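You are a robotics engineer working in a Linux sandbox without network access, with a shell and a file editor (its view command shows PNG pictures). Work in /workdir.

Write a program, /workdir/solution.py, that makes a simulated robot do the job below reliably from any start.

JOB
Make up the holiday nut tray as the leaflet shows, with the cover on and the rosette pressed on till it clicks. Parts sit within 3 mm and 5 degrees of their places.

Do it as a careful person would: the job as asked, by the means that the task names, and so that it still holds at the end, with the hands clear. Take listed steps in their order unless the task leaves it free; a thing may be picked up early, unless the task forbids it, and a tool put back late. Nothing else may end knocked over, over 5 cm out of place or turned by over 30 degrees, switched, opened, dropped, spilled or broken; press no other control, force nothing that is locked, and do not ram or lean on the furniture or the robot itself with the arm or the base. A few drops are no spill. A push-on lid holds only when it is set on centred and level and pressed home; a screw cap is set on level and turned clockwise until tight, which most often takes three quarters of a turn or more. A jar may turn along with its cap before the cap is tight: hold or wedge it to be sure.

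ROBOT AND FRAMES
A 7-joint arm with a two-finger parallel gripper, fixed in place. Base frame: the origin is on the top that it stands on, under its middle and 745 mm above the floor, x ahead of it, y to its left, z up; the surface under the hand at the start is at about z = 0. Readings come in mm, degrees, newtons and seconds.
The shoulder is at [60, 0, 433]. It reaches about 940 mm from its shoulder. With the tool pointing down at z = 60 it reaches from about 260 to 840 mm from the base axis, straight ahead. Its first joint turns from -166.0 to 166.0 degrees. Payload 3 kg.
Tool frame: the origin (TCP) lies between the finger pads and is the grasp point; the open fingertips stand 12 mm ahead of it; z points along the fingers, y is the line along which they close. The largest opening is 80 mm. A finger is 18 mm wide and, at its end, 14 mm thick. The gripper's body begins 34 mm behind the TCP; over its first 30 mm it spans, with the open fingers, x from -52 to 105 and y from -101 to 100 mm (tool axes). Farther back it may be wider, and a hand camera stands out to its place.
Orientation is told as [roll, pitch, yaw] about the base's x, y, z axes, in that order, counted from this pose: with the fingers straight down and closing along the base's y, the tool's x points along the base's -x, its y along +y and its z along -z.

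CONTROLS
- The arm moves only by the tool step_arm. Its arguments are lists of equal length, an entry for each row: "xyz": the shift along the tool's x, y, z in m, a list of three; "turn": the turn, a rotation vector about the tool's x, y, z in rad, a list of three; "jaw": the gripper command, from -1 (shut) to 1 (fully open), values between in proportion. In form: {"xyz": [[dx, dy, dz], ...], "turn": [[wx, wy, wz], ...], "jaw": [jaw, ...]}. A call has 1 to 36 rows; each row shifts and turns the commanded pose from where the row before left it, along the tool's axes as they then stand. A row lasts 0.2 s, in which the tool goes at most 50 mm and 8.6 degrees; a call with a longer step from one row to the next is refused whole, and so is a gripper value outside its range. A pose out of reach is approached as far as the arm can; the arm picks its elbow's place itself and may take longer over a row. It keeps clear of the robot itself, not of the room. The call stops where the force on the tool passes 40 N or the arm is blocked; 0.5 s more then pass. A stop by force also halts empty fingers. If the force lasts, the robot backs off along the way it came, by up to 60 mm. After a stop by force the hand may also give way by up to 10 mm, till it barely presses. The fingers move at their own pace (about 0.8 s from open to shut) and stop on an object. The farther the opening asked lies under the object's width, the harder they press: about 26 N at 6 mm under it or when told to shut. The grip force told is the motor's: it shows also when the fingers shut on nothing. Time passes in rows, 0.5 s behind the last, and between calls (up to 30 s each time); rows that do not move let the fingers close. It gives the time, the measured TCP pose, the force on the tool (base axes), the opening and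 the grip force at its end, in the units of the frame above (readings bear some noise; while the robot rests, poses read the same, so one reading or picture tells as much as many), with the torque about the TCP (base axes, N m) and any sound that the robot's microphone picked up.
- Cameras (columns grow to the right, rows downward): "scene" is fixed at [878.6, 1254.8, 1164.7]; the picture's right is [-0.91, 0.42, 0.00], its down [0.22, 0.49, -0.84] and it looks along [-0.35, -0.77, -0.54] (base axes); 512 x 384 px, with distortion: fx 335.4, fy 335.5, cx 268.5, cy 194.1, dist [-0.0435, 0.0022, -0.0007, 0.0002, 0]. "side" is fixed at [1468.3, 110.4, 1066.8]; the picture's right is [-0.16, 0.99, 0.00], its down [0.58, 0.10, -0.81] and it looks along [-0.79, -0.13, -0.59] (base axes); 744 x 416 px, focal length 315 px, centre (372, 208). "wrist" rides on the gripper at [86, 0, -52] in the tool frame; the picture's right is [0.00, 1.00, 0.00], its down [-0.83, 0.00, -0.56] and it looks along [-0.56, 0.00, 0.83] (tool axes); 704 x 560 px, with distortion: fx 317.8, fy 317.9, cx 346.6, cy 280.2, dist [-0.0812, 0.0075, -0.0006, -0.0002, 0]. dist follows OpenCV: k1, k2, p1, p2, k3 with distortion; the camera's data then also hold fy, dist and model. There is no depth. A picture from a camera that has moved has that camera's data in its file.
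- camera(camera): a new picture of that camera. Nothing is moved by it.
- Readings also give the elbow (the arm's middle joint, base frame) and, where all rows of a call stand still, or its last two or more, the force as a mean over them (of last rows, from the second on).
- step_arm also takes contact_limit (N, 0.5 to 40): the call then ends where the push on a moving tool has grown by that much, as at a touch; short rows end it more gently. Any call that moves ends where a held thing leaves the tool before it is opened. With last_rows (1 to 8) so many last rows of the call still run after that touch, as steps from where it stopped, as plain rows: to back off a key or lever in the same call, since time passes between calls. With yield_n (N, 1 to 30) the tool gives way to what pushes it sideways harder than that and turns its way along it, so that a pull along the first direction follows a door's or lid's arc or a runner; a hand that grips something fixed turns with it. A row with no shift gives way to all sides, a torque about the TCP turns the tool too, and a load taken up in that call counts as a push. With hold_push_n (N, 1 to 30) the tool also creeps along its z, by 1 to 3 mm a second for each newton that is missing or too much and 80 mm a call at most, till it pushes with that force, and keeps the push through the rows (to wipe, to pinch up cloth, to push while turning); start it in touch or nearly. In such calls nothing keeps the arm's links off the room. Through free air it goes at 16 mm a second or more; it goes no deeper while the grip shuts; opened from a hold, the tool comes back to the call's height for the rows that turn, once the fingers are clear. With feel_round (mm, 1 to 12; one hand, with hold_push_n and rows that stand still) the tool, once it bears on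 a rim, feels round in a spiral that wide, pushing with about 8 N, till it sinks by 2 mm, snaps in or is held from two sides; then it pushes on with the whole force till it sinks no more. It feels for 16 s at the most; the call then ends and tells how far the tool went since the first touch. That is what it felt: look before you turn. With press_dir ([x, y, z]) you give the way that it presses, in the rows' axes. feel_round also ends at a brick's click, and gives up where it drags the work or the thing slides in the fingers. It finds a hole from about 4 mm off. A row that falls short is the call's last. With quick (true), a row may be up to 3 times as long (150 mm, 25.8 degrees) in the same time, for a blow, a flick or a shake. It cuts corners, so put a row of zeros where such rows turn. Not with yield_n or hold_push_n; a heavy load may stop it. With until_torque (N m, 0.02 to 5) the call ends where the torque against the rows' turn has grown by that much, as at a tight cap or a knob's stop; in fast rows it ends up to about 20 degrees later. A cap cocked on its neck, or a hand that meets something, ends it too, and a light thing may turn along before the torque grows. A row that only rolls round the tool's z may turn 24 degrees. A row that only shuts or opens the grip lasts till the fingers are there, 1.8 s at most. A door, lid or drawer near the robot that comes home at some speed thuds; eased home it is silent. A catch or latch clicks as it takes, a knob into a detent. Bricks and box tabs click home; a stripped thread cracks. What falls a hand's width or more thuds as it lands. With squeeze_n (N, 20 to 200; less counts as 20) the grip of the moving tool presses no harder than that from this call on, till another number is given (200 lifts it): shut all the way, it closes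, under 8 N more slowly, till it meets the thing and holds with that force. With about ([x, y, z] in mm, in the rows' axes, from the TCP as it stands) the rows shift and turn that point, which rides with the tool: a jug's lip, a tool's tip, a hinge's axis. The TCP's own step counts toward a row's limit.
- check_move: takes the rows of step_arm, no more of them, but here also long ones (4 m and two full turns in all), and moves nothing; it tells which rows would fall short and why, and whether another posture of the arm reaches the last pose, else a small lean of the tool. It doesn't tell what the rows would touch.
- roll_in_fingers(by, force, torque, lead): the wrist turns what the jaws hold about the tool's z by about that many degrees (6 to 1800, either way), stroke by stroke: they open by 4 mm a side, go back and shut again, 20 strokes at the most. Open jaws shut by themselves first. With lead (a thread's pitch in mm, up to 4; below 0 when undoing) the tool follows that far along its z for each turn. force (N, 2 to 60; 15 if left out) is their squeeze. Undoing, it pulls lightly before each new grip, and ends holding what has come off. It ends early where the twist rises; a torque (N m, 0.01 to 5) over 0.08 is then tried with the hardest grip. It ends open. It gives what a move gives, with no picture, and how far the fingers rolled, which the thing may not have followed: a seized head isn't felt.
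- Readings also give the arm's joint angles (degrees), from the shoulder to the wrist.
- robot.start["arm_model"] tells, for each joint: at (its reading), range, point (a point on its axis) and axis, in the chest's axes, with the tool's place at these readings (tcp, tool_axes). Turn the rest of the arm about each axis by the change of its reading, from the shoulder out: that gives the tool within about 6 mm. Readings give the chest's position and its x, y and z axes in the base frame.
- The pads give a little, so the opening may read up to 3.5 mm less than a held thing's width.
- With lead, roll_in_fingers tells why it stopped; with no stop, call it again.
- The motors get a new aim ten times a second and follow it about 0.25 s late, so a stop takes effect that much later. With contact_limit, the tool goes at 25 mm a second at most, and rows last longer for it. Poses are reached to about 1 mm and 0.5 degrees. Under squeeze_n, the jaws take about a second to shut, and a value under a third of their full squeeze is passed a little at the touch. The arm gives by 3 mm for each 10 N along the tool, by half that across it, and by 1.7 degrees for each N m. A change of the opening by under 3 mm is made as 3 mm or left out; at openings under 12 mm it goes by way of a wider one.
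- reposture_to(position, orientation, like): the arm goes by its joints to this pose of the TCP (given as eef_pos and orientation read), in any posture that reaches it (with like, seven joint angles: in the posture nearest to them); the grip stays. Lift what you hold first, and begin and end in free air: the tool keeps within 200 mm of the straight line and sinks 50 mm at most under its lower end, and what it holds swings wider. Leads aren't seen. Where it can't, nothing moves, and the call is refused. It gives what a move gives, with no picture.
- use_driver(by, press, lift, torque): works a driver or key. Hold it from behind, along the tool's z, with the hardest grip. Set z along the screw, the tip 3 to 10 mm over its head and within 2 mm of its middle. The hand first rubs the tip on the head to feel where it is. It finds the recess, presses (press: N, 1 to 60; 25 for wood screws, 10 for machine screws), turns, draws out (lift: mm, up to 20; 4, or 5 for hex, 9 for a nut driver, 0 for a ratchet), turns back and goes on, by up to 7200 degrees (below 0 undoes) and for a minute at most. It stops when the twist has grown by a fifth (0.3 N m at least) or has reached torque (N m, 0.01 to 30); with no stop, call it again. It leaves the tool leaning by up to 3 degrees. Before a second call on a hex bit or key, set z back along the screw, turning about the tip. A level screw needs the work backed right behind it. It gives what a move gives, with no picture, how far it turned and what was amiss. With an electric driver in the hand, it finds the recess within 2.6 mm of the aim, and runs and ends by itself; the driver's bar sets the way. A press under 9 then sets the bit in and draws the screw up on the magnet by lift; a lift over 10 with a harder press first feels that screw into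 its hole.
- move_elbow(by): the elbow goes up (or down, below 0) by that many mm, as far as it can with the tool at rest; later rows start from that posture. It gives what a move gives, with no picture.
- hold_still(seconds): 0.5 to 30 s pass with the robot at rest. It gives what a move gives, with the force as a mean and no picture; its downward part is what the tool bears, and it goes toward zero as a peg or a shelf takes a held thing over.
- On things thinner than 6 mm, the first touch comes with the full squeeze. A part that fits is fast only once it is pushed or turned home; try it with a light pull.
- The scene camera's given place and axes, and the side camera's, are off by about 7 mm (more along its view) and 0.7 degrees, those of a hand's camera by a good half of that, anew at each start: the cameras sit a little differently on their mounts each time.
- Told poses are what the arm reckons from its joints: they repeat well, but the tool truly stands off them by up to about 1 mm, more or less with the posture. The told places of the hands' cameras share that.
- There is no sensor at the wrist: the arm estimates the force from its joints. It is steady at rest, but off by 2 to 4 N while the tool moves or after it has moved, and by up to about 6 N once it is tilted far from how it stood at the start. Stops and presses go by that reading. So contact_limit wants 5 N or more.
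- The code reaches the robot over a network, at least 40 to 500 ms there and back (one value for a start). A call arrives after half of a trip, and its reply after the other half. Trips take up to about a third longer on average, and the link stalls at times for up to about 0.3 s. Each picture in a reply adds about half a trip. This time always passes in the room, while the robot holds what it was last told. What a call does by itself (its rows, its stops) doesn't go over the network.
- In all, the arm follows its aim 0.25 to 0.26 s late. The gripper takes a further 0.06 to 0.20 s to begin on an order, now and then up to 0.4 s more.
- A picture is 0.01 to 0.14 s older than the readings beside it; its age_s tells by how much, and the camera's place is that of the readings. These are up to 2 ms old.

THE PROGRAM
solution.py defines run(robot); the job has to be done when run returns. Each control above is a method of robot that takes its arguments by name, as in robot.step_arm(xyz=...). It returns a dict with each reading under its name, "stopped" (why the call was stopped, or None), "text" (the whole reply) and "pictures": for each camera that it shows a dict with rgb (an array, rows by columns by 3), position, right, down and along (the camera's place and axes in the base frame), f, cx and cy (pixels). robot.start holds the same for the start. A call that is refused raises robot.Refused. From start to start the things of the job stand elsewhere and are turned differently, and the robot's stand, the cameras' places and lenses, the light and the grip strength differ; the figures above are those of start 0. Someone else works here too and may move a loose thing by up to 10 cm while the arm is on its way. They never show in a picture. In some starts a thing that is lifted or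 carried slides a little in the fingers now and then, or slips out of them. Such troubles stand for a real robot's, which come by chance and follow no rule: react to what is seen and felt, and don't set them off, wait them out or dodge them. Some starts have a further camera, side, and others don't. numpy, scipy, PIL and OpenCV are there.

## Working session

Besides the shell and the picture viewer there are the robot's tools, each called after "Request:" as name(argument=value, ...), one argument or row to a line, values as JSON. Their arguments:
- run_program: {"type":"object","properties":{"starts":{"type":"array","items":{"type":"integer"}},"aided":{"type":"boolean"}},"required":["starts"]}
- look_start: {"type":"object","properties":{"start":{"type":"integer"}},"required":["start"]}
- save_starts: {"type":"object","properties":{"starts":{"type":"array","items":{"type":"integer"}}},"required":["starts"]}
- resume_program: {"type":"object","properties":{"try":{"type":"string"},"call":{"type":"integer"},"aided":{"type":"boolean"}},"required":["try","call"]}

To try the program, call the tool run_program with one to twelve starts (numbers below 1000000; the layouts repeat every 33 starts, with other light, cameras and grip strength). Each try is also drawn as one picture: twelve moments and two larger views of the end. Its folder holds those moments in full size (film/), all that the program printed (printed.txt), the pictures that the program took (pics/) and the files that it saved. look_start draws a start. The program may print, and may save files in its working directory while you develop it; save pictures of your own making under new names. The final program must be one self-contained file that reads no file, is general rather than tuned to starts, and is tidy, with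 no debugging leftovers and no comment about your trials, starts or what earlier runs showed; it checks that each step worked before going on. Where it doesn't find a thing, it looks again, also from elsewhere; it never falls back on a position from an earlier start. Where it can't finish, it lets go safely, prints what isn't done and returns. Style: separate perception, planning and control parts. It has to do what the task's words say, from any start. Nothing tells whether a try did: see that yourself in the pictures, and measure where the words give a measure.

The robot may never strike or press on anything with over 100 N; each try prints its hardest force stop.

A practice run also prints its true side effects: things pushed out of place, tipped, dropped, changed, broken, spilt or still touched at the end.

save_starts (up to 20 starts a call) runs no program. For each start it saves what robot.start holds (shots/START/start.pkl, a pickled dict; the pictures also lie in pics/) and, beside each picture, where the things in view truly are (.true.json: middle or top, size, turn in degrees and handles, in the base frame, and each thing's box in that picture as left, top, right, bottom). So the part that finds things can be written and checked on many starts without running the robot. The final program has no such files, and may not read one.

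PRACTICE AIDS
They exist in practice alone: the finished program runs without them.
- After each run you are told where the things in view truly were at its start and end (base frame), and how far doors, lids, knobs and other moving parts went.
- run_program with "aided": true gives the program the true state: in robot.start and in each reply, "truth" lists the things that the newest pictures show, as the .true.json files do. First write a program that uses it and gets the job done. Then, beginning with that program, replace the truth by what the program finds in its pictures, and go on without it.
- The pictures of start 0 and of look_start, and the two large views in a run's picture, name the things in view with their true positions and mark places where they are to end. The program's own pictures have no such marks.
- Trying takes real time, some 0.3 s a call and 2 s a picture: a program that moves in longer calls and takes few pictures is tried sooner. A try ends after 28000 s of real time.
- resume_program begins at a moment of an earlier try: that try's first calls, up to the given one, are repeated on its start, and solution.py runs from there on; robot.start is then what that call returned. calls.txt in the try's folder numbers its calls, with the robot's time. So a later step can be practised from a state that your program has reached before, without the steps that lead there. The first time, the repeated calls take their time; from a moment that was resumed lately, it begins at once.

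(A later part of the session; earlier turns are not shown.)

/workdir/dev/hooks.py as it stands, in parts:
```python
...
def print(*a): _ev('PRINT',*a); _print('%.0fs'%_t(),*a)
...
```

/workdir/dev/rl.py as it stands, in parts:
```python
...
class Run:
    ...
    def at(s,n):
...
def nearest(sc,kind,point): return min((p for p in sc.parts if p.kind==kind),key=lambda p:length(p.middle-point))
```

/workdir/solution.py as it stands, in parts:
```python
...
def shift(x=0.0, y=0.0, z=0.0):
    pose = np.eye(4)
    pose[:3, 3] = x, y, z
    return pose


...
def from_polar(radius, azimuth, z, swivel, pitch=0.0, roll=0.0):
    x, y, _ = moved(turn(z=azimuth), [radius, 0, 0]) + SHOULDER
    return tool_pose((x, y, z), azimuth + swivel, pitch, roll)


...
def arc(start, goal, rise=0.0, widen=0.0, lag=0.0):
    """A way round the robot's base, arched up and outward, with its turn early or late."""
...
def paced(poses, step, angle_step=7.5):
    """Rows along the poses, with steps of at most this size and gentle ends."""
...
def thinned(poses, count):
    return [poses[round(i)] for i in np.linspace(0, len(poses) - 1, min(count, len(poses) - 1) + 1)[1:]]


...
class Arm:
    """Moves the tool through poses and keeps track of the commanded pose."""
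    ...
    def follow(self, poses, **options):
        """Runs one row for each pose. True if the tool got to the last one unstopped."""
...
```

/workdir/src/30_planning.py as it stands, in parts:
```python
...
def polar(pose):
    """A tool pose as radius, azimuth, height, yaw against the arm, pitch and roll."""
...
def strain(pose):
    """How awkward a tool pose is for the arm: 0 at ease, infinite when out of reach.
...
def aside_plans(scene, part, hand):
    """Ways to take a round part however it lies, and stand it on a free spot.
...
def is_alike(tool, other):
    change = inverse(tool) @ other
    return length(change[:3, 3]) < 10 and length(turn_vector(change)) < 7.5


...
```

Request:
run_program(
  starts=[58,68,36,38,41,43,49,51],
  aided=true,
)

```text
start 58: the program did not end by itself; ended at 69 s after 43 calls; force stops 0; side effects: none; picture: runs/022_start58/film.png
truly, at the start (base frame, mm): marble tray middle [286.0, 41.0, 18.0], turned -94.0 degrees; long divider middle [316.0, 240.0, 19.0], turned 0.0 degrees; short divider middle [351.0, -112.0, 19.0], turned 0.0 degrees; long divider middle [316.0, 202.0, 19.0], turned 0.0 degrees; short divider middle [351.0, -150.0, 19.0], turned 0.0 degrees; hazelnut cup middle [433.0, 411.0, 27.0], turned 52.0 degrees; chickpea cup middle [102.0, 413.0, 19.0], turned -144.0 degrees; pistachio cup middle [401.0, 310.0, 27.0], turned -90.0 degrees; raisin cup middle [165.0, 306.0, 23.0], turned -50.0 degrees; turkish delight cup middle [464.0, 494.0, 24.0], turned -138.0 degrees; raisin cup middle [331.0, 318.0, 27.0], turned 5.0 degrees; pistachio cup middle [304.0, 494.0, 27.0], turned -159.0 degrees; chickpea cup middle [255.0, 314.0, 27.0], turned -146.0 degrees; hazelnut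 cup middle [228.0, 463.0, 27.0], turned 73.0 degrees; tray cover middle [377.0, -301.0, 42.0], turned 177.0 degrees; parts board middle [316.0, 345.0, 8.0], turned -90.0 degrees
truly, at the end (base frame, mm): marble tray middle [286.0, 41.0, 18.0], turned -94.0 degrees; long divider middle [316.0, 240.0, 19.0], turned 0.0 degrees; short divider middle [351.0, -112.0, 19.0], turned 0.0 degrees; long divider middle [316.0, 202.0, 19.0], turned 0.0 degrees; short divider middle [351.0, -150.0, 19.0], turned 0.0 degrees; hazelnut cup middle [433.0, 411.0, 27.0], turned 52.0 degrees; chickpea cup middle [102.0, 413.0, 19.0], turned -144.0 degrees; pistachio cup middle [401.0, 310.0, 27.0], turned -90.0 degrees; raisin cup middle [165.0, 306.0, 23.0], turned -50.0 degrees; turkish delight cup middle [464.0, 494.0, 24.0], turned -138.0 degrees; raisin cup middle [331.0, 318.0, 27.0], turned 5.0 degrees; pistachio cup middle [304.0, 494.0, 27.0], turned -159.0 degrees; chickpea cup middle [255.0, 314.0, 27.0], turned -146.0 degrees; hazelnut cup middle [228.0, 463.0, 27.0], turned 73.0 degrees; tray cover middle [377.0, -301.0, 42.0], turned 177.0 degrees; rosette middle [210.0, -131.0, 19.0], turned -90.0 degrees

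start 68: the program ran to its end; ended at 2172 s after 1613 calls; force stops 0; side effects: none; picture: runs/022_start68/film.png
truly, at the start (base frame, mm): marble tray middle [297.0, -57.0, 18.0], turned -168.0 degrees; long divider middle [316.0, 140.0, 19.0], turned 0.0 degrees; short divider middle [351.0, -212.0, 19.0], turned 0.0 degrees; long divider middle [316.0, 102.0, 19.0], turned 0.0 degrees; short divider middle [351.0, -250.0, 19.0], turned 0.0 degrees; hazelnut cup middle [316.0, 290.0, 27.0], turned -90.0 degrees; chickpea cup middle [218.0, 293.0, 27.0], turned -153.0 degrees; pistachio cup middle [401.0, 210.0, 27.0], turned -90.0 degrees; raisin cup middle [231.0, 210.0, 27.0], turned -90.0 degrees; turkish delight cup middle [467.0, 398.0, 24.0], turned -111.0 degrees; raisin cup middle [435.0, 310.0, 27.0], turned -170.0 degrees; pistachio cup middle [316.0, 370.0, 27.0], turned -90.0 degrees; chickpea cup middle [316.0, 210.0, 27.0], turned -90.0 degrees; hazelnut cup middle [88.0, 246.0, 19.0], turned -109.0 degrees; tray cover middle [316.0, -400.0, 42.0], turned -90.0 degrees; rosette middle [185.0, -243.0, 19.0], turned 156.0 degrees
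truly, at the end (base frame, mm): marble tray middle [310.0, -56.0, 18.0], turned -168.0 degrees; long divider middle [316.0, -84.0, 25.0], turned -168.0 degrees; short divider middle [341.0, -49.0, 25.0], turned 102.0 degrees; long divider middle [304.0, -28.0, 25.0], turned -168.0 degrees; short divider middle [279.0, -62.0, 25.0], turned 102.0 degrees; hazelnut cup middle [385.0, -99.0, 33.0], turned -159.0 degrees; chickpea cup middle [322.0, -111.0, 33.0], turned 119.0 degrees; pistachio cup middle [360.0, 13.0, 33.0], turned -118.0 degrees; raisin cup middle [247.0, -70.0, 33.0], turned -158.0 degrees; turkish delight cup middle [310.0, -56.0, 33.0], turned -162.0 degrees; raisin cup middle [373.0, -44.0, 33.0], turned 142.0 degrees; pistachio cup middle [258.0, -125.0, 33.0], turned -178.0 degrees; chickpea cup middle [298.0, -1.0, 33.0], turned -128.0 degrees; hazelnut cup middle [88.0, 246.0, 19.0], turned -109.0 degrees; tray cover middle [316.0, -400.0, 42.0], turned -90.0 degrees; rosette middle [185.0, -243.0, 19.0], turned 156.0 degrees
896s Setback: no way was found to take the red cup.
995s Setback: no way was found to take the red cup.
1093s Setback: no way was found to take the red cup.
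1193s Setback: no way was found to take the red cup.
1293s Setback: no way was found to take the red cup.
1392s Setback: no way was found to take the red cup.
1490s Setback: no way was found to take the red cup.
1590s Setback: no way was found to take the red cup.
1686s Setback: no way was found to take the red cup.
1783s Setback: no way was found to take the red cup.
1876s Setback: no way was found to take the red cup.
1975s Setback: no way was found to take the red cup.
2070s Setback: no way was found to take the red cup.
2166s Setback: no way was found to take the red cup.
2168s Stopping: the red cup could not be put in its place.
2171s Not done: red cup, cover, rosette.
JUDGE BAD worst 344.1 red cup 172.2, cover 344.1, rosette 234.4
calls 1612 pics 95 cpu 420

start 36: the program ran to its end; ended at 672 s after 381 calls; force stops 0; side effects: none; picture: runs/022_start36/film.png
truly, at the start (base frame, mm): marble tray middle [500.0, 56.0, 18.0], turned -137.0 degrees; long divider middle [641.0, 194.0, 19.0], turned -45.0 degrees; short divider middle [416.0, -80.0, 19.0], turned -45.0 degrees; long divider middle [614.0, 167.0, 19.0], turned -45.0 degrees; short divider middle [390.0, -107.0, 19.0], turned -45.0 degrees; hazelnut cup middle [742.0, 320.0, 27.0], turned -37.0 degrees; chickpea cup middle [690.0, 385.0, 27.0], turned -94.0 degrees; pistachio cup middle [536.0, 305.0, 23.0], turned 38.0 degrees; raisin cup middle [634.0, 313.0, 27.0], turned 169.0 degrees; turkish delight cup middle [825.0, 354.0, 27.0], turned 162.0 degrees; raisin cup middle [840.0, 221.0, 27.0], turned -169.0 degrees; pistachio cup middle [786.0, 159.0, 27.0], turned -168.0 degrees; chickpea cup middle [690.0, 243.0, 27.0], turned -135.0 degrees; hazelnut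 cup middle [575.0, 502.0, 19.0], turned -112.0 degrees; tray cover middle [259.0, -188.0, 42.0], turned -135.0 degrees; rosette middle [303.0, 6.0, 19.0], turned -135.0 degrees
truly, at the end (base frame, mm): marble tray middle [500.0, 56.0, 18.0], turned -137.0 degrees; long divider middle [519.0, 35.0, 25.0], turned 43.0 degrees; short divider middle [523.0, 78.0, 25.0], turned -47.0 degrees; long divider middle [480.0, 77.0, 25.0], turned -137.0 degrees; short divider middle [476.0, 34.0, 25.0], turned -47.0 degrees; hazelnut cup middle [414.0, 54.0, 33.0], turned -54.0 degrees; chickpea cup middle [460.0, 97.0, 33.0], turned -81.0 degrees; pistachio cup middle [492.0, -30.0, 33.0], turned 0.0 degrees; raisin cup middle [547.0, 98.0, 33.0], turned 142.0 degrees; turkish delight cup middle [500.0, 56.0, 33.0], turned 55.0 degrees; raisin cup middle [453.0, 12.0, 33.0], turned 115.0 degrees; pistachio cup middle [508.0, 141.0, 33.0], turned -166.0 degrees; chickpea cup middle [538.0, 14.0, 33.0], turned -152.0 degrees; hazelnut cup middle [586.0, 57.0, 33.0], turned -159.0 degrees; tray cover middle [499.0, 55.0, 48.0], turned -137.0 degrees; rosette middle [499.0, 55.0, 85.0], turned -132.0 degrees
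672s The tray is made up.
JUDGE OK worst 1.7 
calls 380 pics 62 cpu 117

start 38: the program ran to its end; ended at 915 s after 408 calls; force stops 0; side effects: none; picture: runs/022_start38/film.png
truly, at the start (base frame, mm): marble tray middle [488.0, 23.0, 18.0], turned 45.0 degrees; long divider middle [605.0, 159.0, 19.0], turned -45.0 degrees; short divider middle [381.0, -115.0, 19.0], turned -45.0 degrees; long divider middle [578.0, 132.0, 19.0], turned -45.0 degrees; short divider middle [354.0, -142.0, 19.0], turned -45.0 degrees; hazelnut cup middle [673.0, 316.0, 27.0], turned 16.0 degrees; chickpea cup middle [708.0, 381.0, 27.0], turned -135.0 degrees; pistachio cup middle [715.0, 148.0, 27.0], turned -135.0 degrees; raisin cup middle [502.0, 268.0, 24.0], turned 152.0 degrees; turkish delight cup middle [828.0, 261.0, 27.0], turned -135.0 degrees; raisin cup middle [771.0, 205.0, 27.0], turned -135.0 degrees; pistachio cup middle [778.0, 332.0, 27.0], turned -118.0 degrees; chickpea cup middle [655.0, 208.0, 27.0], turned -135.0 degrees; hazelnut cup middle [487.0, 419.0, 19.0], turned -128.0 degrees; tray cover middle [223.0, -223.0, 42.0], turned -135.0 degrees; rosette middle [259.0, -24.0, 19.0], turned -60.0 degrees
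truly, at the end (base frame, mm): marble tray middle [488.0, 23.0, 18.0], turned 45.0 degrees; long divider middle [509.0, 2.0, 25.0], turned 45.0 degrees; short divider middle [511.0, 46.0, 25.0], turned -45.0 degrees; long divider middle [468.0, 43.0, 25.0], turned -135.0 degrees; short divider middle [466.0, 0.0, 25.0], turned -45.0 degrees; hazelnut cup middle [574.0, 28.0, 33.0], turned -10.0 degrees; chickpea cup middle [447.0, 63.0, 33.0], turned -137.0 degrees; pistachio cup middle [482.0, -63.0, 33.0], turned -160.0 degrees; raisin cup middle [534.0, 69.0, 33.0], turned 167.0 degrees; turkish delight cup middle [488.0, 22.0, 33.0], turned 150.0 degrees; raisin cup middle [443.0, -22.0, 33.0], turned 150.0 degrees; pistachio cup middle [494.0, 108.0, 33.0], turned -134.0 degrees; chickpea cup middle [529.0, -18.0, 33.0], turned -161.0 degrees; hazelnut cup middle [402.0, 19.0, 33.0], turned -153.0 degrees; tray cover middle [488.0, 24.0, 48.0], turned -135.0 degrees; rosette middle [488.0, 24.0, 85.0], turned -45.0 degrees
566s Setback: the fingers did not close on the white cup.
795s Setback: the cover slipped out of the fingers.
914s The tray is made up.
JUDGE OK worst 1.2 
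calls 407 pics 68 cpu 146

start 41: the program ran to its end; ended at 891 s after 406 calls; force stops 0; side effects: none; picture: runs/022_start41/film.png
truly, at the start (base frame, mm): marble tray middle [464.0, 46.0, 18.0], turned -48.0 degrees; long divider middle [605.0, 159.0, 19.0], turned -45.0 degrees; short divider middle [381.0, -115.0, 19.0], turned -45.0 degrees; long divider middle [578.0, 132.0, 19.0], turned -45.0 degrees; short divider middle [354.0, -142.0, 19.0], turned -45.0 degrees; hazelnut cup middle [706.0, 284.0, 27.0], turned -115.0 degrees; chickpea cup middle [591.0, 470.0, 19.0], turned 50.0 degrees; pistachio cup middle [734.0, 119.0, 27.0], turned 7.0 degrees; raisin cup middle [610.0, 271.0, 27.0], turned 75.0 degrees; turkish delight cup middle [857.0, 259.0, 27.0], turned -40.0 degrees; raisin cup middle [826.0, 173.0, 24.0], turned 54.0 degrees; pistachio cup middle [798.0, 332.0, 27.0], turned -44.0 degrees; chickpea cup middle [659.0, 190.0, 27.0], turned 35.0 degrees; hazelnut cup middle [511.0, 388.0, 19.0], turned 108.0 degrees; tray cover middle [223.0, -223.0, 42.0], turned -135.0 degrees; rosette middle [255.0, -6.0, 19.0], turned 169.0 degrees
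truly, at the end (base frame, mm): marble tray middle [464.0, 46.0, 18.0], turned -48.0 degrees; long divider middle [443.0, 27.0, 25.0], turned -48.0 degrees; short divider middle [443.0, 70.0, 25.0], turned 42.0 degrees; long divider middle [485.0, 65.0, 25.0], turned -48.0 degrees; short divider middle [486.0, 22.0, 25.0], turned -138.0 degrees; hazelnut cup middle [463.0, 132.0, 33.0], turned -122.0 degrees; chickpea cup middle [422.0, 7.0, 33.0], turned 18.0 degrees; pistachio cup middle [548.0, 37.0, 33.0], turned 0.0 degrees; raisin cup middle [423.0, 93.0, 33.0], turned 82.0 degrees; turkish delight cup middle [463.0, 46.0, 33.0], turned -148.0 degrees; raisin cup middle [508.0, -2.0, 33.0], turned -21.0 degrees; pistachio cup middle [378.0, 56.0, 33.0], turned -2.0 degrees; chickpea cup middle [505.0, 85.0, 33.0], turned 28.0 degrees; hazelnut cup middle [464.0, -40.0, 33.0], turned 60.0 degrees; tray cover middle [464.0, 47.0, 48.0], turned -48.0 degrees; rosette middle [464.0, 47.0, 85.0], turned -178.0 degrees
682s Setback: the fingers did not close on the blue cup.
890s The tray is made up.
JUDGE OK worst 1.9 
calls 405 pics 65 cpu 125

start 43: the program ran to its end; ended at 823 s after 386 calls; force stops 0; side effects: none; picture: runs/022_start43/film.png
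truly, at the start (base frame, mm): marble tray middle [496.0, 10.0, 18.0], turned -135.0 degrees; long divider middle [605.0, 158.0, 19.0], turned -45.0 degrees; short divider middle [381.0, -115.0, 19.0], turned -45.0 degrees; long divider middle [578.0, 132.0, 19.0], turned -45.0 degrees; short divider middle [354.0, -142.0, 19.0], turned -45.0 degrees; hazelnut cup middle [711.0, 264.0, 27.0], turned -135.0 degrees; chickpea cup middle [708.0, 381.0, 27.0], turned -135.0 degrees; pistachio cup middle [706.0, 132.0, 27.0], turned 15.0 degrees; raisin cup middle [639.0, 207.0, 27.0], turned 15.0 degrees; turkish delight cup middle [829.0, 284.0, 27.0], turned -179.0 degrees; raisin cup middle [757.0, 202.0, 27.0], turned 58.0 degrees; pistachio cup middle [768.0, 321.0, 27.0], turned -135.0 degrees; chickpea cup middle [668.0, 316.0, 27.0], turned -142.0 degrees; hazelnut cup middle [560.0, 396.0, 19.0], turned -54.0 degrees; tray cover middle [223.0, -223.0, 42.0], turned -135.0 degrees; rosette middle [269.0, -18.0, 19.0], turned 146.0 degrees
truly, at the end (base frame, mm): marble tray middle [496.0, 10.0, 18.0], turned -135.0 degrees; long divider middle [475.0, 31.0, 25.0], turned -135.0 degrees; short divider middle [519.0, 33.0, 25.0], turned -45.0 degrees; long divider middle [516.0, -10.0, 25.0], turned 45.0 degrees; short divider middle [473.0, -12.0, 25.0], turned -45.0 degrees; hazelnut cup middle [410.0, 5.0, 33.0], turned -160.0 degrees; chickpea cup middle [536.0, -30.0, 33.0], turned -170.0 degrees; pistachio cup middle [490.0, -76.0, 33.0], turned -10.0 degrees; raisin cup middle [543.0, 55.0, 33.0], turned 0.0 degrees; turkish delight cup middle [496.0, 10.0, 33.0], turned 86.0 degrees; raisin cup middle [450.0, -35.0, 33.0], turned 34.0 degrees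; pistachio cup middle [502.0, 95.0, 33.0], turned -110.0 degrees; chickpea cup middle [456.0, 51.0, 33.0], turned -157.0 degrees; hazelnut cup middle [582.0, 15.0, 33.0], turned -89.0 degrees; tray cover middle [496.0, 11.0, 48.0], turned -135.0 degrees; rosette middle [496.0, 11.0, 85.0], turned 150.0 degrees
822s The tray is made up.
JUDGE OK worst 1.8 
calls 385 pics 64 cpu 130

start 49: the program ran to its end; ended at 830 s after 398 calls; force stops 0; side effects: none; picture: runs/022_start49/film.png
truly, at the start (base frame, mm): marble tray middle [485.0, 16.0, 18.0], turned -134.0 degrees; long divider middle [605.0, 159.0, 19.0], turned -45.0 degrees; short divider middle [381.0, -115.0, 19.0], turned -45.0 degrees; long divider middle [578.0, 132.0, 19.0], turned -45.0 degrees; short divider middle [354.0, -142.0, 19.0], turned -45.0 degrees; hazelnut cup middle [711.0, 265.0, 27.0], turned -135.0 degrees; chickpea cup middle [542.0, 455.0, 19.0], turned -14.0 degrees; pistachio cup middle [715.0, 148.0, 27.0], turned -135.0 degrees; raisin cup middle [595.0, 268.0, 27.0], turned -135.0 degrees; turkish delight cup middle [871.0, 253.0, 27.0], turned 37.0 degrees; raisin cup middle [786.0, 186.0, 27.0], turned -160.0 degrees; pistachio cup middle [733.0, 364.0, 27.0], turned 112.0 degrees; chickpea cup middle [655.0, 208.0, 27.0], turned -135.0 degrees; hazelnut cup middle [561.0, 357.0, 19.0], turned -93.0 degrees; tray cover middle [223.0, -223.0, 42.0], turned -135.0 degrees; rosette middle [274.0, -3.0, 19.0], turned -18.0 degrees
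truly, at the end (base frame, mm): marble tray middle [485.0, 16.0, 18.0], turned -134.0 degrees; long divider middle [465.0, 36.0, 25.0], turned -134.0 degrees; short divider middle [508.0, 39.0, 25.0], turned -44.0 degrees; long divider middle [506.0, -4.0, 25.0], turned 46.0 degrees; short divider middle [463.0, -7.0, 25.0], turned -44.0 degrees; hazelnut cup middle [399.0, 11.0, 33.0], turned -149.0 degrees; chickpea cup middle [445.0, 56.0, 33.0], turned -49.0 degrees; pistachio cup middle [481.0, -70.0, 33.0], turned -159.0 degrees; raisin cup middle [530.0, 62.0, 33.0], turned -140.0 degrees; turkish delight cup middle [485.0, 16.0, 33.0], turned -57.0 degrees; raisin cup middle [441.0, -30.0, 33.0], turned -175.0 degrees; pistachio cup middle [489.0, 102.0, 33.0], turned 108.0 degrees; chickpea cup middle [526.0, -23.0, 33.0], turned -159.0 degrees; hazelnut cup middle [572.0, 22.0, 33.0], turned -77.0 degrees; tray cover middle [486.0, 16.0, 48.0], turned -134.0 degrees; rosette middle [486.0, 16.0, 85.0], turned -12.0 degrees
226s Setback: the short divider caught on the way into its place.
829s The tray is made up.
JUDGE OK worst 1.6 
calls 397 pics 65 cpu 132

start 51: the program did not end by itself; ended at 75 s after 47 calls; force stops 0; side effects: none; picture: runs/022_start51/film.png
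truly, at the start (base frame, mm): marble tray middle [446.0, 53.0, 18.0], turned -137.0 degrees; long divider middle [605.0, 159.0, 19.0], turned -45.0 degrees; short divider middle [381.0, -115.0, 19.0], turned -45.0 degrees; long divider middle [578.0, 132.0, 19.0], turned -45.0 degrees; short divider middle [354.0, -142.0, 19.0], turned -45.0 degrees; hazelnut cup middle [705.0, 427.0, 27.0], turned -85.0 degrees; chickpea cup middle [624.0, 337.0, 27.0], turned -22.0 degrees; pistachio cup middle [715.0, 148.0, 27.0], turned -135.0 degrees; raisin cup middle [595.0, 268.0, 27.0], turned -135.0 degrees; turkish delight cup middle [877.0, 243.0, 27.0], turned -93.0 degrees; raisin cup middle [783.0, 185.0, 27.0], turned -77.0 degrees; pistachio cup middle [774.0, 307.0, 27.0], turned -169.0 degrees; chickpea cup middle [655.0, 208.0, 27.0], turned -135.0 degrees; hazelnut cup middle [550.0, 382.0, 19.0], turned 15.0 degrees; tray cover middle [223.0, -223.0, 42.0], turned -135.0 degrees; rosette middle [260.0, -11.0, 19.0], turned 65.0 degrees
truly, at the end (base frame, mm): marble tray middle [446.0, 53.0, 18.0], turned -137.0 degrees; long divider middle [605.0, 159.0, 19.0], turned -45.0 degrees; short divider middle [381.0, -115.0, 19.0], turned -45.0 degrees; long divider middle [578.0, 132.0, 19.0], turned -45.0 degrees; short divider middle [354.0, -142.0, 19.0], turned -45.0 degrees; hazelnut cup middle [705.0, 427.0, 27.0], turned -85.0 degrees; chickpea cup middle [624.0, 337.0, 27.0], turned -22.0 degrees; pistachio cup middle [715.0, 148.0, 27.0], turned -135.0 degrees; raisin cup middle [595.0, 268.0, 27.0], turned -135.0 degrees; turkish delight cup middle [877.0, 243.0, 27.0], turned -93.0 degrees; raisin cup middle [783.0, 185.0, 27.0], turned -77.0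 degrees; pistachio cup middle [774.0, 307.0, 27.0], turned -169.0 degrees; chickpea cup middle [655.0, 208.0, 27.0], turned -135.0 degrees; hazelnut cup middle [550.0, 382.0, 19.0], turned 15.0 degrees; tray cover middle [223.0, -223.0, 42.0], turned -135.0 degrees; rosette middle [260.0, -11.0, 19.0], turned 65.0 degrees
```

```bash
cd /workdir; ls -la runs/022_start58 runs/022_start51; cat runs/022_start58/printed.txt; tail -n 4 runs/022_start58/calls.txt; tail -n 4 runs/022_start51/calls.txt; free -m; df -h /workdir /tmp | cat; du -sh runs; cat /sys/fs/cgroup/memory.max /sys/fs/cgroup/memory.events /sys/fs/cgroup/memory.peak 2>/dev/null; ps aux --sort=-rss | head -5
```

```text
runs/022_start51:
total 1480
drwxr-xr-x  4 agent agent    4096 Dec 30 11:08 .
drwxr-xr-x 54 agent agent    4096 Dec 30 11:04 ..
-rw-r--r--  1 agent agent     878 Jan  1  1970 calls.txt
drwxr-xr-x  2 agent agent    4096 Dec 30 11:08 film
-rw-r--r--  1 agent agent 1382684 Jan  1  1970 film.png
drwxr-xr-x  2 agent agent    4096 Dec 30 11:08 pics
-rw-r--r--  1 agent agent       0 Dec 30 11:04 printed.txt
-rw-r--r--  1 agent agent  109172 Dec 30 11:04 solution.py

runs/022_start58:
total 1500
drwxr-xr-x  4 agent agent    4096 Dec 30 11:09 .
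drwxr-xr-x 54 agent agent    4096 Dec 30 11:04 ..
-rw-r--r--  1 agent agent     801 Jan  1  1970 calls.txt
drwxr-xr-x  2 agent agent    4096 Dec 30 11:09 film
-rw-r--r--  1 agent agent 1402929 Jan  1  1970 film.png
drwxr-xr-x  2 agent agent    4096 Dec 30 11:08 pics
-rw-r--r--  1 agent agent       0 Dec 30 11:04 printed.txt
-rw-r--r--  1 agent agent  109172 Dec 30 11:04 solution.py
40 64.2 s camera
41 64.8 s check_move
42 68.7 s step_arm
43 69.0 s camera
44 72.1 s check_move
45 72.2 s check_move
46 74.5 s step_arm
47 74.6 s camera
               total        used        free      shared  buff/cache   available
Mem:            3984         297        3768          13          85        3687
Swap:              0           0           0
Filesystem      Size  Used Avail Use% Mounted on
/dev/vda        252G  3.1G   79G   4% /
/dev/vda        252G  3.1G   79G   4% /
1.4G	runs
USER       PID %CPU %MEM    VSZ   RSS TTY      STAT START   TIME COMMAND
root         1  0.4  0.3  66352 13784 ?        S<Ll 03:21   2:10 /process_api --firecracker-init --addr 0.0.0.0:2024 --max-ws-buffer-size 32768 --block-local-connections --log-vsock-port 5002 --control-vsock-port 5001 --listen-vsock-port 2024 --tcp-readiness-only --auth-required
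agent    23783  0.0  0.1   7112  4232 ?        R    12:20   0:00 ps aux --sort=-rss
agent    23784  0.0  0.0   7696  3368 ?        S    12:20   0:00 head -5
```

```bash
cd /workdir && (dmesg 2>/dev/null | grep -i -E "oom|killed" | tail -4); ./sum 022 150 | grep -v "shown0.00" | awk '/== 022_start68/{c=1} /== 022_start[^6]/{c=0} {if(c){n++; if(n>22) next} print}'; W=150 ./ev 022_start68 790 900 | cut -c1-150 | uniq -f2 | head -30
```

```text
== 022_start36 layout 3  671.7 #
    281.8 #172 SITS blue cup 1.7 q0.95 [0.95,0.95] shown1.00 [-1.2,1.6,0.4,0.6,0.2,-0] err[0.7,0.6,0.3] tilt 0.6/0
    307.4 #182 NUDGE True
== 022_start38 layout 5  913.5 #
    312.8 #152 SITS red cup 2.0 q0.92 [0.89,0.95] shown1.00 [-2.1,0.2,0.2,0.1,0.3,0] err[0.7,-0.7,0.5] tilt 0.4/0
    339.8 #161 NUDGE True
    574.6 #258 fit white cup q0.00 [0.01,0] shown1.00 moved [-0.6,0,-1.9,1.5,0.2,0] err[-61.8,-53,-0] tilt 0.0/0
    574.6 #258 recognise white cup True 1 [832.2,253.1,28.1] err[-0.8,-1.9,1.1] tilt 0.6/0
    773.6 #345 SITS green cup 1.8 q0.94 [0.95,0.92] shown1.85 [0.6,1.6,0.5,-0,0.3,-0] err[0.3,-1.7,-0] tilt 0.3/0
    792.4 #354 stop stopped in row 6: the held thing left the tool heard None [225,-224.3,117] F [-1.5,-0.6,-1] gap 0.0
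    816.0 #364 recognise cover True 3 [223.3,-225.1,42] err[0.3,-1.1,-0] tilt 0.2/0 dyaw -0.3
== 022_start41 layout 8  889.6 #
    402.6 #192 SITS green cup 2.9 q0.95 [0.95,0.95] shown1.00 [3,0.3,0.1,0.1,-0.1,0] err[-0.5,-1,0.8] tilt 0.1/0
    429.2 #203 NUDGE True
    481.1 #226 SITS white cup 1.9 q0.95 [0.95,0.95] shown1.00 [-1.5,-1.4,0.3,-0.3,0.3,0] err[-0.2,-0.8,0.4] tilt 0.4/0
    486.3 #228 POSTURE True [-33,0,32,125,-97,0,-90] [-32,0,31,125,-97,0,-90]
    489.8 #229 POSTURE True [-1,20,0,75,0,85,-186] [-2,20,2,75,-0,85,-186]
    515.5 #239 NUDGE True
    518.1 #242 SITS white cup 1.9 q0.95 [0.95,0.95] shown1.00 [1.3,0.7,0.4,-0.4,0.6,-0] err[-0.7,-1.2,0.5] tilt 0.7/0
    635.5 #294 fit tray q0.61 [0.61] shown0.26 moved [-0.9,0.1,-0.4,0,-0,-0.1] err[-0.7,0.3,0.3] tilt 0.0/0 dyaw 0.2
    692.0 #316 fit blue cup q0.00 [0,0] shown1.00 moved [0,-0,-0.1,-0,-0,0] err[-70.6,-30.8,0] tilt 0.0/0
    692.0 #316 recognise blue cup True 1 [660.5,499,19.1] err[-0.5,-1,0.1] tilt 0.2/0
    799.3 #362 SITS white cup 2.1 q0.97 [0.97,0.98] shown2.00 [1.3,1.2,0.1,0.2,0.9,-0] err[-1.1,-0.7,-0.1] tilt 0.9/0
    799.3 #362 SITS white cup 1.7 q0.97 [0.97,0.98] shown1.90 [2,-0.1,0.2,-0.1,-0.5,-0] err[-0.6,-1.2,-0.1] tilt 0.5/0
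== 022_start43 layout 10  822.3 #
    89.3 #55 hand long divider q0.79 [0.9,0.8,0.67] slid [-0.1,0.9,-0.1,0.1,0,-0.1] doubt [0.1,0.1,1,0.3,0.1,0.1] err[-0.8,1,-2.5] tilt 0.1/1 dyaw -0.4 g
    511.9 #239 fit white cup q0.89 [0.82,0.95] shown1.00 moved [2.2,-0.8,4,-0.1,-3.8,-0] err[0.4,-1.9,2.6] tilt 2.3/0
    549.6 #255 SITS white cup 1.9 q0.94 [0.92,0.95] shown1.00 [-1.2,-1.6,0.2,-0.2,0.2,0] err[-0.9,0.7,0.2] tilt 0.3/0
    569.9 #264 NUDGE True
== 022_start49 layout 16  829.2 #
    457.9 #224 SITS white cup 1.9 q0.94 [0.92,0.95] shown1.00 [-1.7,-1.2,0.4,-0.5,0.3,-0] err[-0,0.4,-0.1] tilt 0.5/0
    480.6 #233 NUDGE True
    568.4 #276 SITS white cup 2.1 q0.95 [0.95,0.95] shown1.00 [-1.4,-1.9,0.4,-0.4,0.4,-0] err[0.2,1.1,0] tilt 0.5/0
    593.4 #285 NUDGE True
/workdir/runs/022_start51 no events
/workdir/runs/022_start58 no events
== 022_start68 layout 2 2171.1 #
    150.0 #78 POSTURE True [-22,0,-24,125,-141,0,10] [-20,0,-26,125,-140,-0,9]
    150.0 #79 REFUSED reposture_to it found no way there; nothing moved
    150.0 #79 POSTURE False [-46,20,0,75,0,85,-131] [-20,0,-26,125,-140,-0,9]
    207.1 #106 POSTURE True [-54,0,9,125,-155,0,22] [-59,0,13,125,-154,-0,21]
    212.2 #107 POSTURE True [-46,20,0,75,0,85,-133] [-46,20,0,75,-0,85,-133]
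    235.8 #119 hand short divider q0.54 [0.8,0.17,0.67] slid [0.2,0.6,0.3,-0,0,-0.1] doubt [0.1,0.1,0.9,0.5,0.1,0.1] err[-1,0.3,-1.7] tilt 0.1/1 dyaw -0.
    263.8 #134 fit short divider q0.54 [0.96,0.67,0] shown1.00 moved [-0.1,0.3,0.5,-0,-0.3,-0.3] err[-0.5,0.1,-0.3] tilt 0.7/0 dyaw 0.0
    281.8 #142 hand short divider q0.60 [0.8,0.33,0.67] slid [1.6,0.3,-0.2,-0,0,-0] doubt [0.1,0.1,0.4,0.5,0.1,0] err[-0.1,1,-0.4] tilt 0.0/0 dyaw -0.2 g
    307.1 #155 SITS short divider 3.3 q0.96 [0.96] shown0.76 [-0,-0,3,0,0.2,0] err[-1.4,-0.5,3] tilt 0.2/0 dyaw 0.0
    312.7 #157 POSTURE True [125,0,-120,125,35,0,-66] [116,-0,-112,125,33,-0,-64]
    317.2 #158 POSTURE True [4,20,0,75,0,85,-31] [5,20,-0,75,0,85,-31]
    565.4 #252 hand purple cup q0.55 [0.77,0.34] slid [0.6,-0,-0,-0,-0,-0] doubt [0.3,0.3,0.3,0.8,0.2,0] err[-0.4,0.6,-0.6] tilt 0.1/3 gap 44.7
    750.9 #348 POSTURE True [-83,0,59,125,-46,0,49] [-78,0,54,125,-46,0,49]
    754.2 #349 POSTURE True [-23,20,0,75,0,85,3] [-23,20,0,75,0,85,3]
    754.2 #375 ASIDE tilt1->1 red cup cost39 [247,84,28,4,16,0] -> [450,55,37,-55,16,0] 72
    822.4 #405 POSTURE True [38,0,38,125,-30,0,18] [37,0,39,125,-30,0,18]
    825.8 #406 POSTURE True [76,20,0,75,0,85,-12] [74,20,2,75,-1,85,-12]
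    895.7 #465 recognise red cup True 3 [86.8,245.6,19.8] err[-1.2,-0.4,0.8] tilt 0.6/0
    921.5 #493 POSTURE True [127,0,-46,125,-10,0,8] [117,0,-36,125,-9,-0,7]
    924.8 #494 POSTURE True [82,20,0,75,0,85,-2] [80,20,2,75,-1,85,-2]
    994.7 #553 recognise red cup True 3 [86.6,245.6,19.8] err[-1.4,-0.4,0.8] tilt 0.4/0
 797.9 #378 fit red cup q0.70 [0.69,0.72] shown0.87 moved [1.1,0.4,0.8,-1.2,-0.5,0] err[-0.8,0,0] tilt 0.0/0
 797.9 #379 check short (row 7: the arm would meet the r
 797.9 #380 check short (row 6: the arm would meet th
 797.9 #382 check short (row 9: the arm would meet the robot's
 797.9 #383 check short (row 6: the arm would mee
 797.9 #384 check short (row 8: the arm would meet the robo
 797.9 #385 check short (row 7: the arm would me
 797.9 #386 check short (row 6: the arm would meet th
 797.9 #387 check short (row 8: the arm would m
 797.9 #388 check short (row 5: the arm would meet
 797.9 #389 check short (row 7: the arm 
 797.9 #390 check short (row 6: the arm would mee
 797.9 #391 check short (row 6: t
 797.9 #392 check short (row 7: the arm would me
 797.9 #393 check short (r
 797.9 #394 check short (row 8: the arm would m
 797.9 #395 check short (row 7: the arm 
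 797.9 #396 check short (row 5: the arm would meet
 797.9 #397 check short (row 5: the arm would meet the
 797.9 #398 check short (row 5: the arm would meet the rob
 797.9 #399 check short (row 6: t
 797.9 #400 check short (row 7: the arm would meet the robot's b
 797.9 #401 check short (row 6: the arm would mee
 797.9 #402 check short (row 8: the arm would meet the robot's 
 797.9 #403 check short (
 822.4 #405 POSTURE True [38,0,38,125,-30,0,18] [37,0,39,125,-30,0,18]
 825.8 #406 POSTURE True [76,20,0,75,0,85,-12] [74,20,2,75,-1,85,-12]
 825.8 #407 check short (row 14: the arm would me
 825.8 #409 check short (row 15: the arm would meet t
 825.8 #410 check short (row 17: the arm would meet the robot
```

```bash
cd /workdir && grep -n "" runs/022_start68/events.txt | awk -F'#' '{split($2,a," "); if(a[1]>=348 && a[1]<=470) print}' | sed 's/.*#//; s/the arm would meet the robot.s body/BODY/g' | cut -c1-110 | awk 'NR%3==1 || !/check/' ; grep -E "ASIDE|plan red" runs/020_start35/events.txt | cut -c1-130
```

```text
348 POSTURE True [-83.0, 0.0, 59.0, 125.0, -46.0, 0.0, 49.0] [-78.0, 0.0, 54.0, 125.0, -46.0, 0.0, 49.0]
349 POSTURE True [-23.0, 20.0, 0.0, 75.0, 0.0, 85.0, 3.0] [-23.0, 20.0, 0.0, 75.0, 0.0, 85.0, 3.0]
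351 check would fall short: row 14, 15, 16, 17, 18, 19, 20, 21, 22, 23, 24, 25, 26, 27, 28, 29 (row 14: the ar
354 check would fall short: row 15, 16, 17, 18, 19, 20, 21, 22, 23, 24, 25, 26, 27, 28, 29 (row 15: the arm wo
357 check would fall short: row 13, 14, 15, 16, 17, 18, 19, 20, 21, 22, 23, 24, 25, 26, 27, 28, 29 (row 13: th
360 check would fall short: row 13, 14, 15, 16, 17, 18, 19, 20, 21, 22, 23, 24, 25, 26, 27, 28, 29 (row 13: th
363 check would fall short: row 13, 14, 15, 16, 17, 18, 19, 20, 21, 22, 23, 24, 25, 26, 27, 28, 29 (row 13: th
366 check would fall short: row 13, 14, 15, 16, 17, 18, 19, 20, 21, 22, 23, 24, 25, 26, 27, 28, 29 (row 13: th
369 check would fall short: row 12, 13, 14, 15, 16, 17, 18 (row 12: BODY; short by 16.0 m
372 check would fall short: row 13, 14, 15, 16, 17, 18, 19, 20, 21, 22, 23, 24, 25, 26, 27, 28, 29 (row 13: th
375 ASIDE tilt1->1 red cup cost39 [247.0, 84.0, 28.0, 4.0, 16.0, 0.0] -> [450.0, 55.0, 37.0, -55.0, 16.0, 0.0]
378   fit red cup q0.70 [0.69, 0.72] shown0.87 moved [1.1, 0.4, 0.8, -1.2, -0.5, 0.0] err[-0.8, 0.0, 0.0] tilt
380 check would fall short: row 6, 7, 8, 9, 10, 11, 12, 13, 14, 15, 16, 17, 18, 19, 20, 21 (row 6: the arm wou
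383 check would fall short: row 6, 7, 8, 9, 10, 11, 12, 13, 14, 15, 16, 17, 18, 19, 20, 21, 22 (row 6: the arm
386 check would fall short: row 6, 7, 8, 9, 10, 11, 12, 13, 14, 15, 16, 17, 18, 19, 20, 21 (row 6: the arm wou
389 check would fall short: row 7, 8, 9, 10, 11, 12, 13, 14, 15, 16, 17, 18, 19, 20, 21, 22, 23, 24, 25 (row 7
392 check would fall short: row 7, 8, 9, 10, 11, 12, 13, 14, 15, 16, 17, 18, 19, 20, 21, 22, 23 (row 7: the ar
395 check would fall short: row 7, 8, 9, 10, 11, 12, 13, 14, 15, 16, 17, 18, 19, 20, 21, 22, 23, 24, 25 (row 7
398 check would fall short: row 5, 6, 7, 8, 9, 10, 11, 12, 13, 14, 15, 16, 17, 18, 19 (row 5: the arm would me
401 check would fall short: row 6, 7, 8, 9, 10, 11, 12, 13, 14, 15, 16, 17, 18, 19, 20, 21, 22 (row 6: the arm
405 POSTURE True [38.0, 0.0, 38.0, 125.0, -30.0, 0.0, 18.0] [37.0, 0.0, 39.0, 125.0, -30.0, 0.0, 18.0]
406 POSTURE True [76.0, 20.0, 0.0, 75.0, 0.0, 85.0, -12.0] [74.0, 20.0, 2.0, 75.0, -1.0, 85.0, -12.0]
408 check would fall short: row 14, 15, 16, 17, 18, 19, 20, 21, 22, 23, 24, 25, 26, 27, 28, 29 (row 14: the ar
411 check would fall short: row 16, 17, 18, 19, 20, 21, 22, 23, 24, 25, 26, 27, 28, 29 (row 16: the arm would 
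414 check would fall short: row 13, 14, 15, 16, 17, 18, 19, 20, 21, 22, 23, 24, 25, 26, 27, 28, 29 (row 13: th
417 check would fall short: row 13, 14, 15, 16, 17, 18, 19, 20, 21, 22, 23, 24, 25, 26, 27, 28, 29 (row 13: th
420 check would fall short: row 12, 13, 14, 15, 16, 17, 18 (row 12: BODY; short by 10.0 m
423 check would fall short: row 12, 13, 14, 15, 16, 17, 18, 19, 20, 21, 22, 23, 24, 25, 26, 27, 28, 29 (row 12
426 check would fall short: row 14, 15, 16, 17, 18, 19, 20, 21, 22, 23, 24, 25, 26, 27, 28, 29 (row 14: the ar
429 check would fall short: row 17, 18, 19, 20, 21, 22, 23, 24, 25, 26, 27, 28, 29 (row 17: the arm would meet
432 check would fall short: row 12, 13, 14, 15 (row 12: BODY; short by 6.0 mm and 0.0 deg
435 check would fall short: row 13 (row 13: BODY; short by 7.0 mm and 0.0 degrees; anothe
438 check would fall short: row 13, 14 (row 13: BODY; short by 44.0 mm and 0.0 degrees; a
441 check would fall short: row 12, 13, 14, 15 (row 12: BODY; short by 9.0 mm and 1.0 deg
444 check would fall short: row 12, 13, 14, 15, 16, 17 (row 12: BODY; short by 12.0 mm an
447 check would fall short: row 12, 13, 14, 15, 16, 17, 18, 19, 20, 21, 22, 23, 24, 25, 26, 27, 28 (row 12: th
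450 check would fall short: row 12, 13, 14, 15, 16, 17, 18 (row 12: BODY; short by 13.0 m
453 check would fall short: row 12, 13, 14, 15, 16, 17 (row 12: BODY; short by 15.0 mm an
456 check would fall short: row 13, 14, 15 (row 13: BODY; short by 84.0 mm and 0.0 degree
465   recognise red cup True 3 [86.8, 245.6, 19.8] err[-1.2, -0.4, 0.8] tilt 0.6/0
465 PRINT Setback: no way was found to take the red cup.
467 check would fall short: row 9, 10, 11, 12, 13, 14, 15, 16, 17, 18, 19, 20, 21, 22, 23, 24 (row 9: the arm 
470 check would fall short: row 12, 13, 14, 15, 16, 17, 18, 19, 20, 21, 22, 23, 24 (row 12: the arm would meet
 472.1 #273 plan red cup cost23 [387.0, 49.0, 44.0, -19.0, 1.0, 0.0] -> [340.0, -17.0, 51.0, -41.0, 0.0, -0.0] 72
 478.2 #277 plan red cup cost21 [388.0, 49.0, 45.0, -19.0, -0.0, 0.0] -> [340.0, -17.0, 51.0, -41.0, 0.0, -0.0] 72
 804.7 #519 ASIDE tilt1->1 red cup cost46 [248.0, 84.0, 28.0, -12.0, 24.0, 0.0] -> [451.0, 55.0, 37.0, -55.0, 24.0, 0.0] 72
 834.6 #571 ASIDE tilt0->0 red cup cost39 [248.0, 84.0, 29.0, -12.0, 24.0, 0.0] -> [451.0, 55.0, 37.0, -55.0, 24.0, 0.0] 72
 883.3 #584 plan red cup cost41 [450.0, 56.0, 48.0, -47.0, 28.0, 0.0] -> [178.0, -4.0, 54.0, -24.0, 28.0, 0.0] 72
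 888.0 #588 plan red cup cost40 [451.0, 56.0, 48.0, -37.0, 28.0, -0.0] -> [178.0, -4.0, 54.0, -24.0, 28.0, 0.0] 72
```

```bash
cd /workdir && ls runs/022_start68/film | head -20; python3 - <<'E'
import cv2,glob,numpy as np
a=cv2.imread('runs/022_start68/film.png'); print(a.shape)
h=a.shape[0]; cv2.imwrite('pics/m.png',a[int(h*0.5):])
E
grep -h "#43[2-9] \|#44[0-9] \|#45[0-6] " runs/022_start68/events.txt | cut -c1-20 | head -2; python3 - <<'E'
import pickle,sys
sys.path.insert(0,'/workdir/dev')
import os; os.chdir('/workdir/dev')
from rl import *
R=Run('022_start68'); v,sc,ey=R.at(378); p=nearest(sc,'cup',np.array([88,246,20]))
pl=sorted(aside_plans(sc,p,v.tool),key=lambda p:p.cost); ref=[]
for q in pl:
    if not any(is_alike(q.tool,o) for o in ref):
        ref.append(q.tool); print(int(q.cost),np.round(polar(q.tool)).astype(int),q.opening,'strain %.0f'%strain(q.tool),end=' | ' if len(ref)%2 else '\n')
        if len(ref)>=30: break
print(len(pl))
E
```

```text
00_0s.png
01_54s.png
02_103s.png
03_194s.png
04_307s.png
05_497s.png
06_726s.png
07_904s.png
08_1118s.png
09_1475s.png
10_1814s.png
11_2172s.png
(1000, 1280, 3)
 825.8 #432 check wo
 825.8 #433 check wo
0
```

View /workdir/pics/m.png

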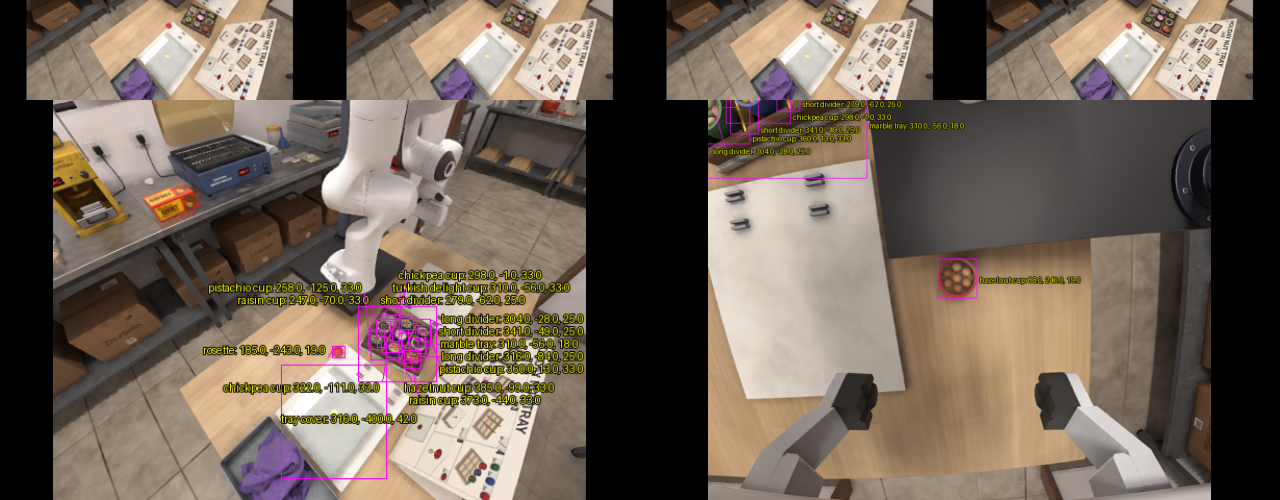

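```bash
cd /workdir && cat > /tmp/exp.py <<'E'
def run(robot):
    import pickle,re
    arm=Arm(robot); out=[]
    for az in (0,45,84):
        arm.follow(paced(arc(arm.aim,from_polar(450,az,300,45)),45))
        for r in ((190,215,240,270) if az==0 else (220,248,280)):
            for pitch in (-20,0,10,20,28,41):
                for sw in range(-90,181,30):
                    p=from_polar(r,az,40,sw,pitch); mid=from_polar(380,az,200,sw,pitch)
                    rows=[*thinned(arc(arm.aim,mid),4),*thinned(arc(mid,p@shift(z=-85)),5),p,shift(z=55)@p]
                    out.append((r,az,pitch,sw,len(rows),robot.check_move(**arm.rows(rows))['text']))
    pickle.dump(out,open('probe.pkl','wb'))
E
cat src/*.py /tmp/exp.py > solution.py
```

```text
(no output)
```

Request:
run_program(
  starts=[6],
  aided=true,
)

```text
start 6: the program ran to its end; ended at 59 s after 603 calls; force stops 0; side effects: none; picture: runs/023_start6/film.png
truly, at the start (base frame, mm): marble tray middle [468.0, 10.0, 18.0], turned -133.0 degrees; long divider middle [605.0, 159.0, 19.0], turned -45.0 degrees; short divider middle [381.0, -115.0, 19.0], turned -45.0 degrees; long divider middle [578.0, 132.0, 19.0], turned -45.0 degrees; short divider middle [354.0, -142.0, 19.0], turned -45.0 degrees; hazelnut cup middle [711.0, 265.0, 27.0], turned -135.0 degrees; chickpea cup middle [577.0, 451.0, 19.0], turned -67.0 degrees; pistachio cup middle [745.0, 112.0, 27.0], turned -101.0 degrees; raisin cup middle [595.0, 268.0, 27.0], turned -135.0 degrees; turkish delight cup middle [734.0, 398.0, 27.0], turned -21.0 degrees; raisin cup middle [771.0, 205.0, 27.0], turned -135.0 degrees; pistachio cup middle [778.0, 314.0, 27.0], turned -144.0 degrees; chickpea cup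 middle [676.0, 197.0, 27.0], turned 23.0 degrees; hazelnut cup middle [633.0, 354.0, 27.0], turned -131.0 degrees; tray cover middle [223.0, -223.0, 42.0], turned -135.0 degrees; rosette middle [268.0, -29.0, 19.0], turned -135.0 degrees
truly, at the end (base frame, mm): marble tray middle [468.0, 10.0, 18.0], turned -133.0 degrees; long divider middle [605.0, 159.0, 19.0], turned -45.0 degrees; short divider middle [381.0, -115.0, 19.0], turned -45.0 degrees; long divider middle [578.0, 132.0, 19.0], turned -45.0 degrees; short divider middle [354.0, -142.0, 19.0], turned -45.0 degrees; hazelnut cup middle [711.0, 265.0, 27.0], turned -135.0 degrees; chickpea cup middle [577.0, 451.0, 19.0], turned -67.0 degrees; pistachio cup middle [745.0, 112.0, 27.0], turned -101.0 degrees; raisin cup middle [595.0, 268.0, 27.0], turned -135.0 degrees; turkish delight cup middle [734.0, 398.0, 27.0], turned -21.0 degrees; raisin cup middle [771.0, 205.0, 27.0], turned -135.0 degrees; pistachio cup middle [778.0, 314.0, 27.0], turned -144.0 degrees; chickpea cup middle [676.0, 197.0, 27.0], turned 23.0 degrees; hazelnut cup middle [633.0, 354.0, 27.0], turned -131.0 degrees; tray cover middle [223.0, -223.0, 42.0], turned -135.0 degrees; rosette middle [268.0, -29.0, 19.0], turned -135.0 degrees
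```

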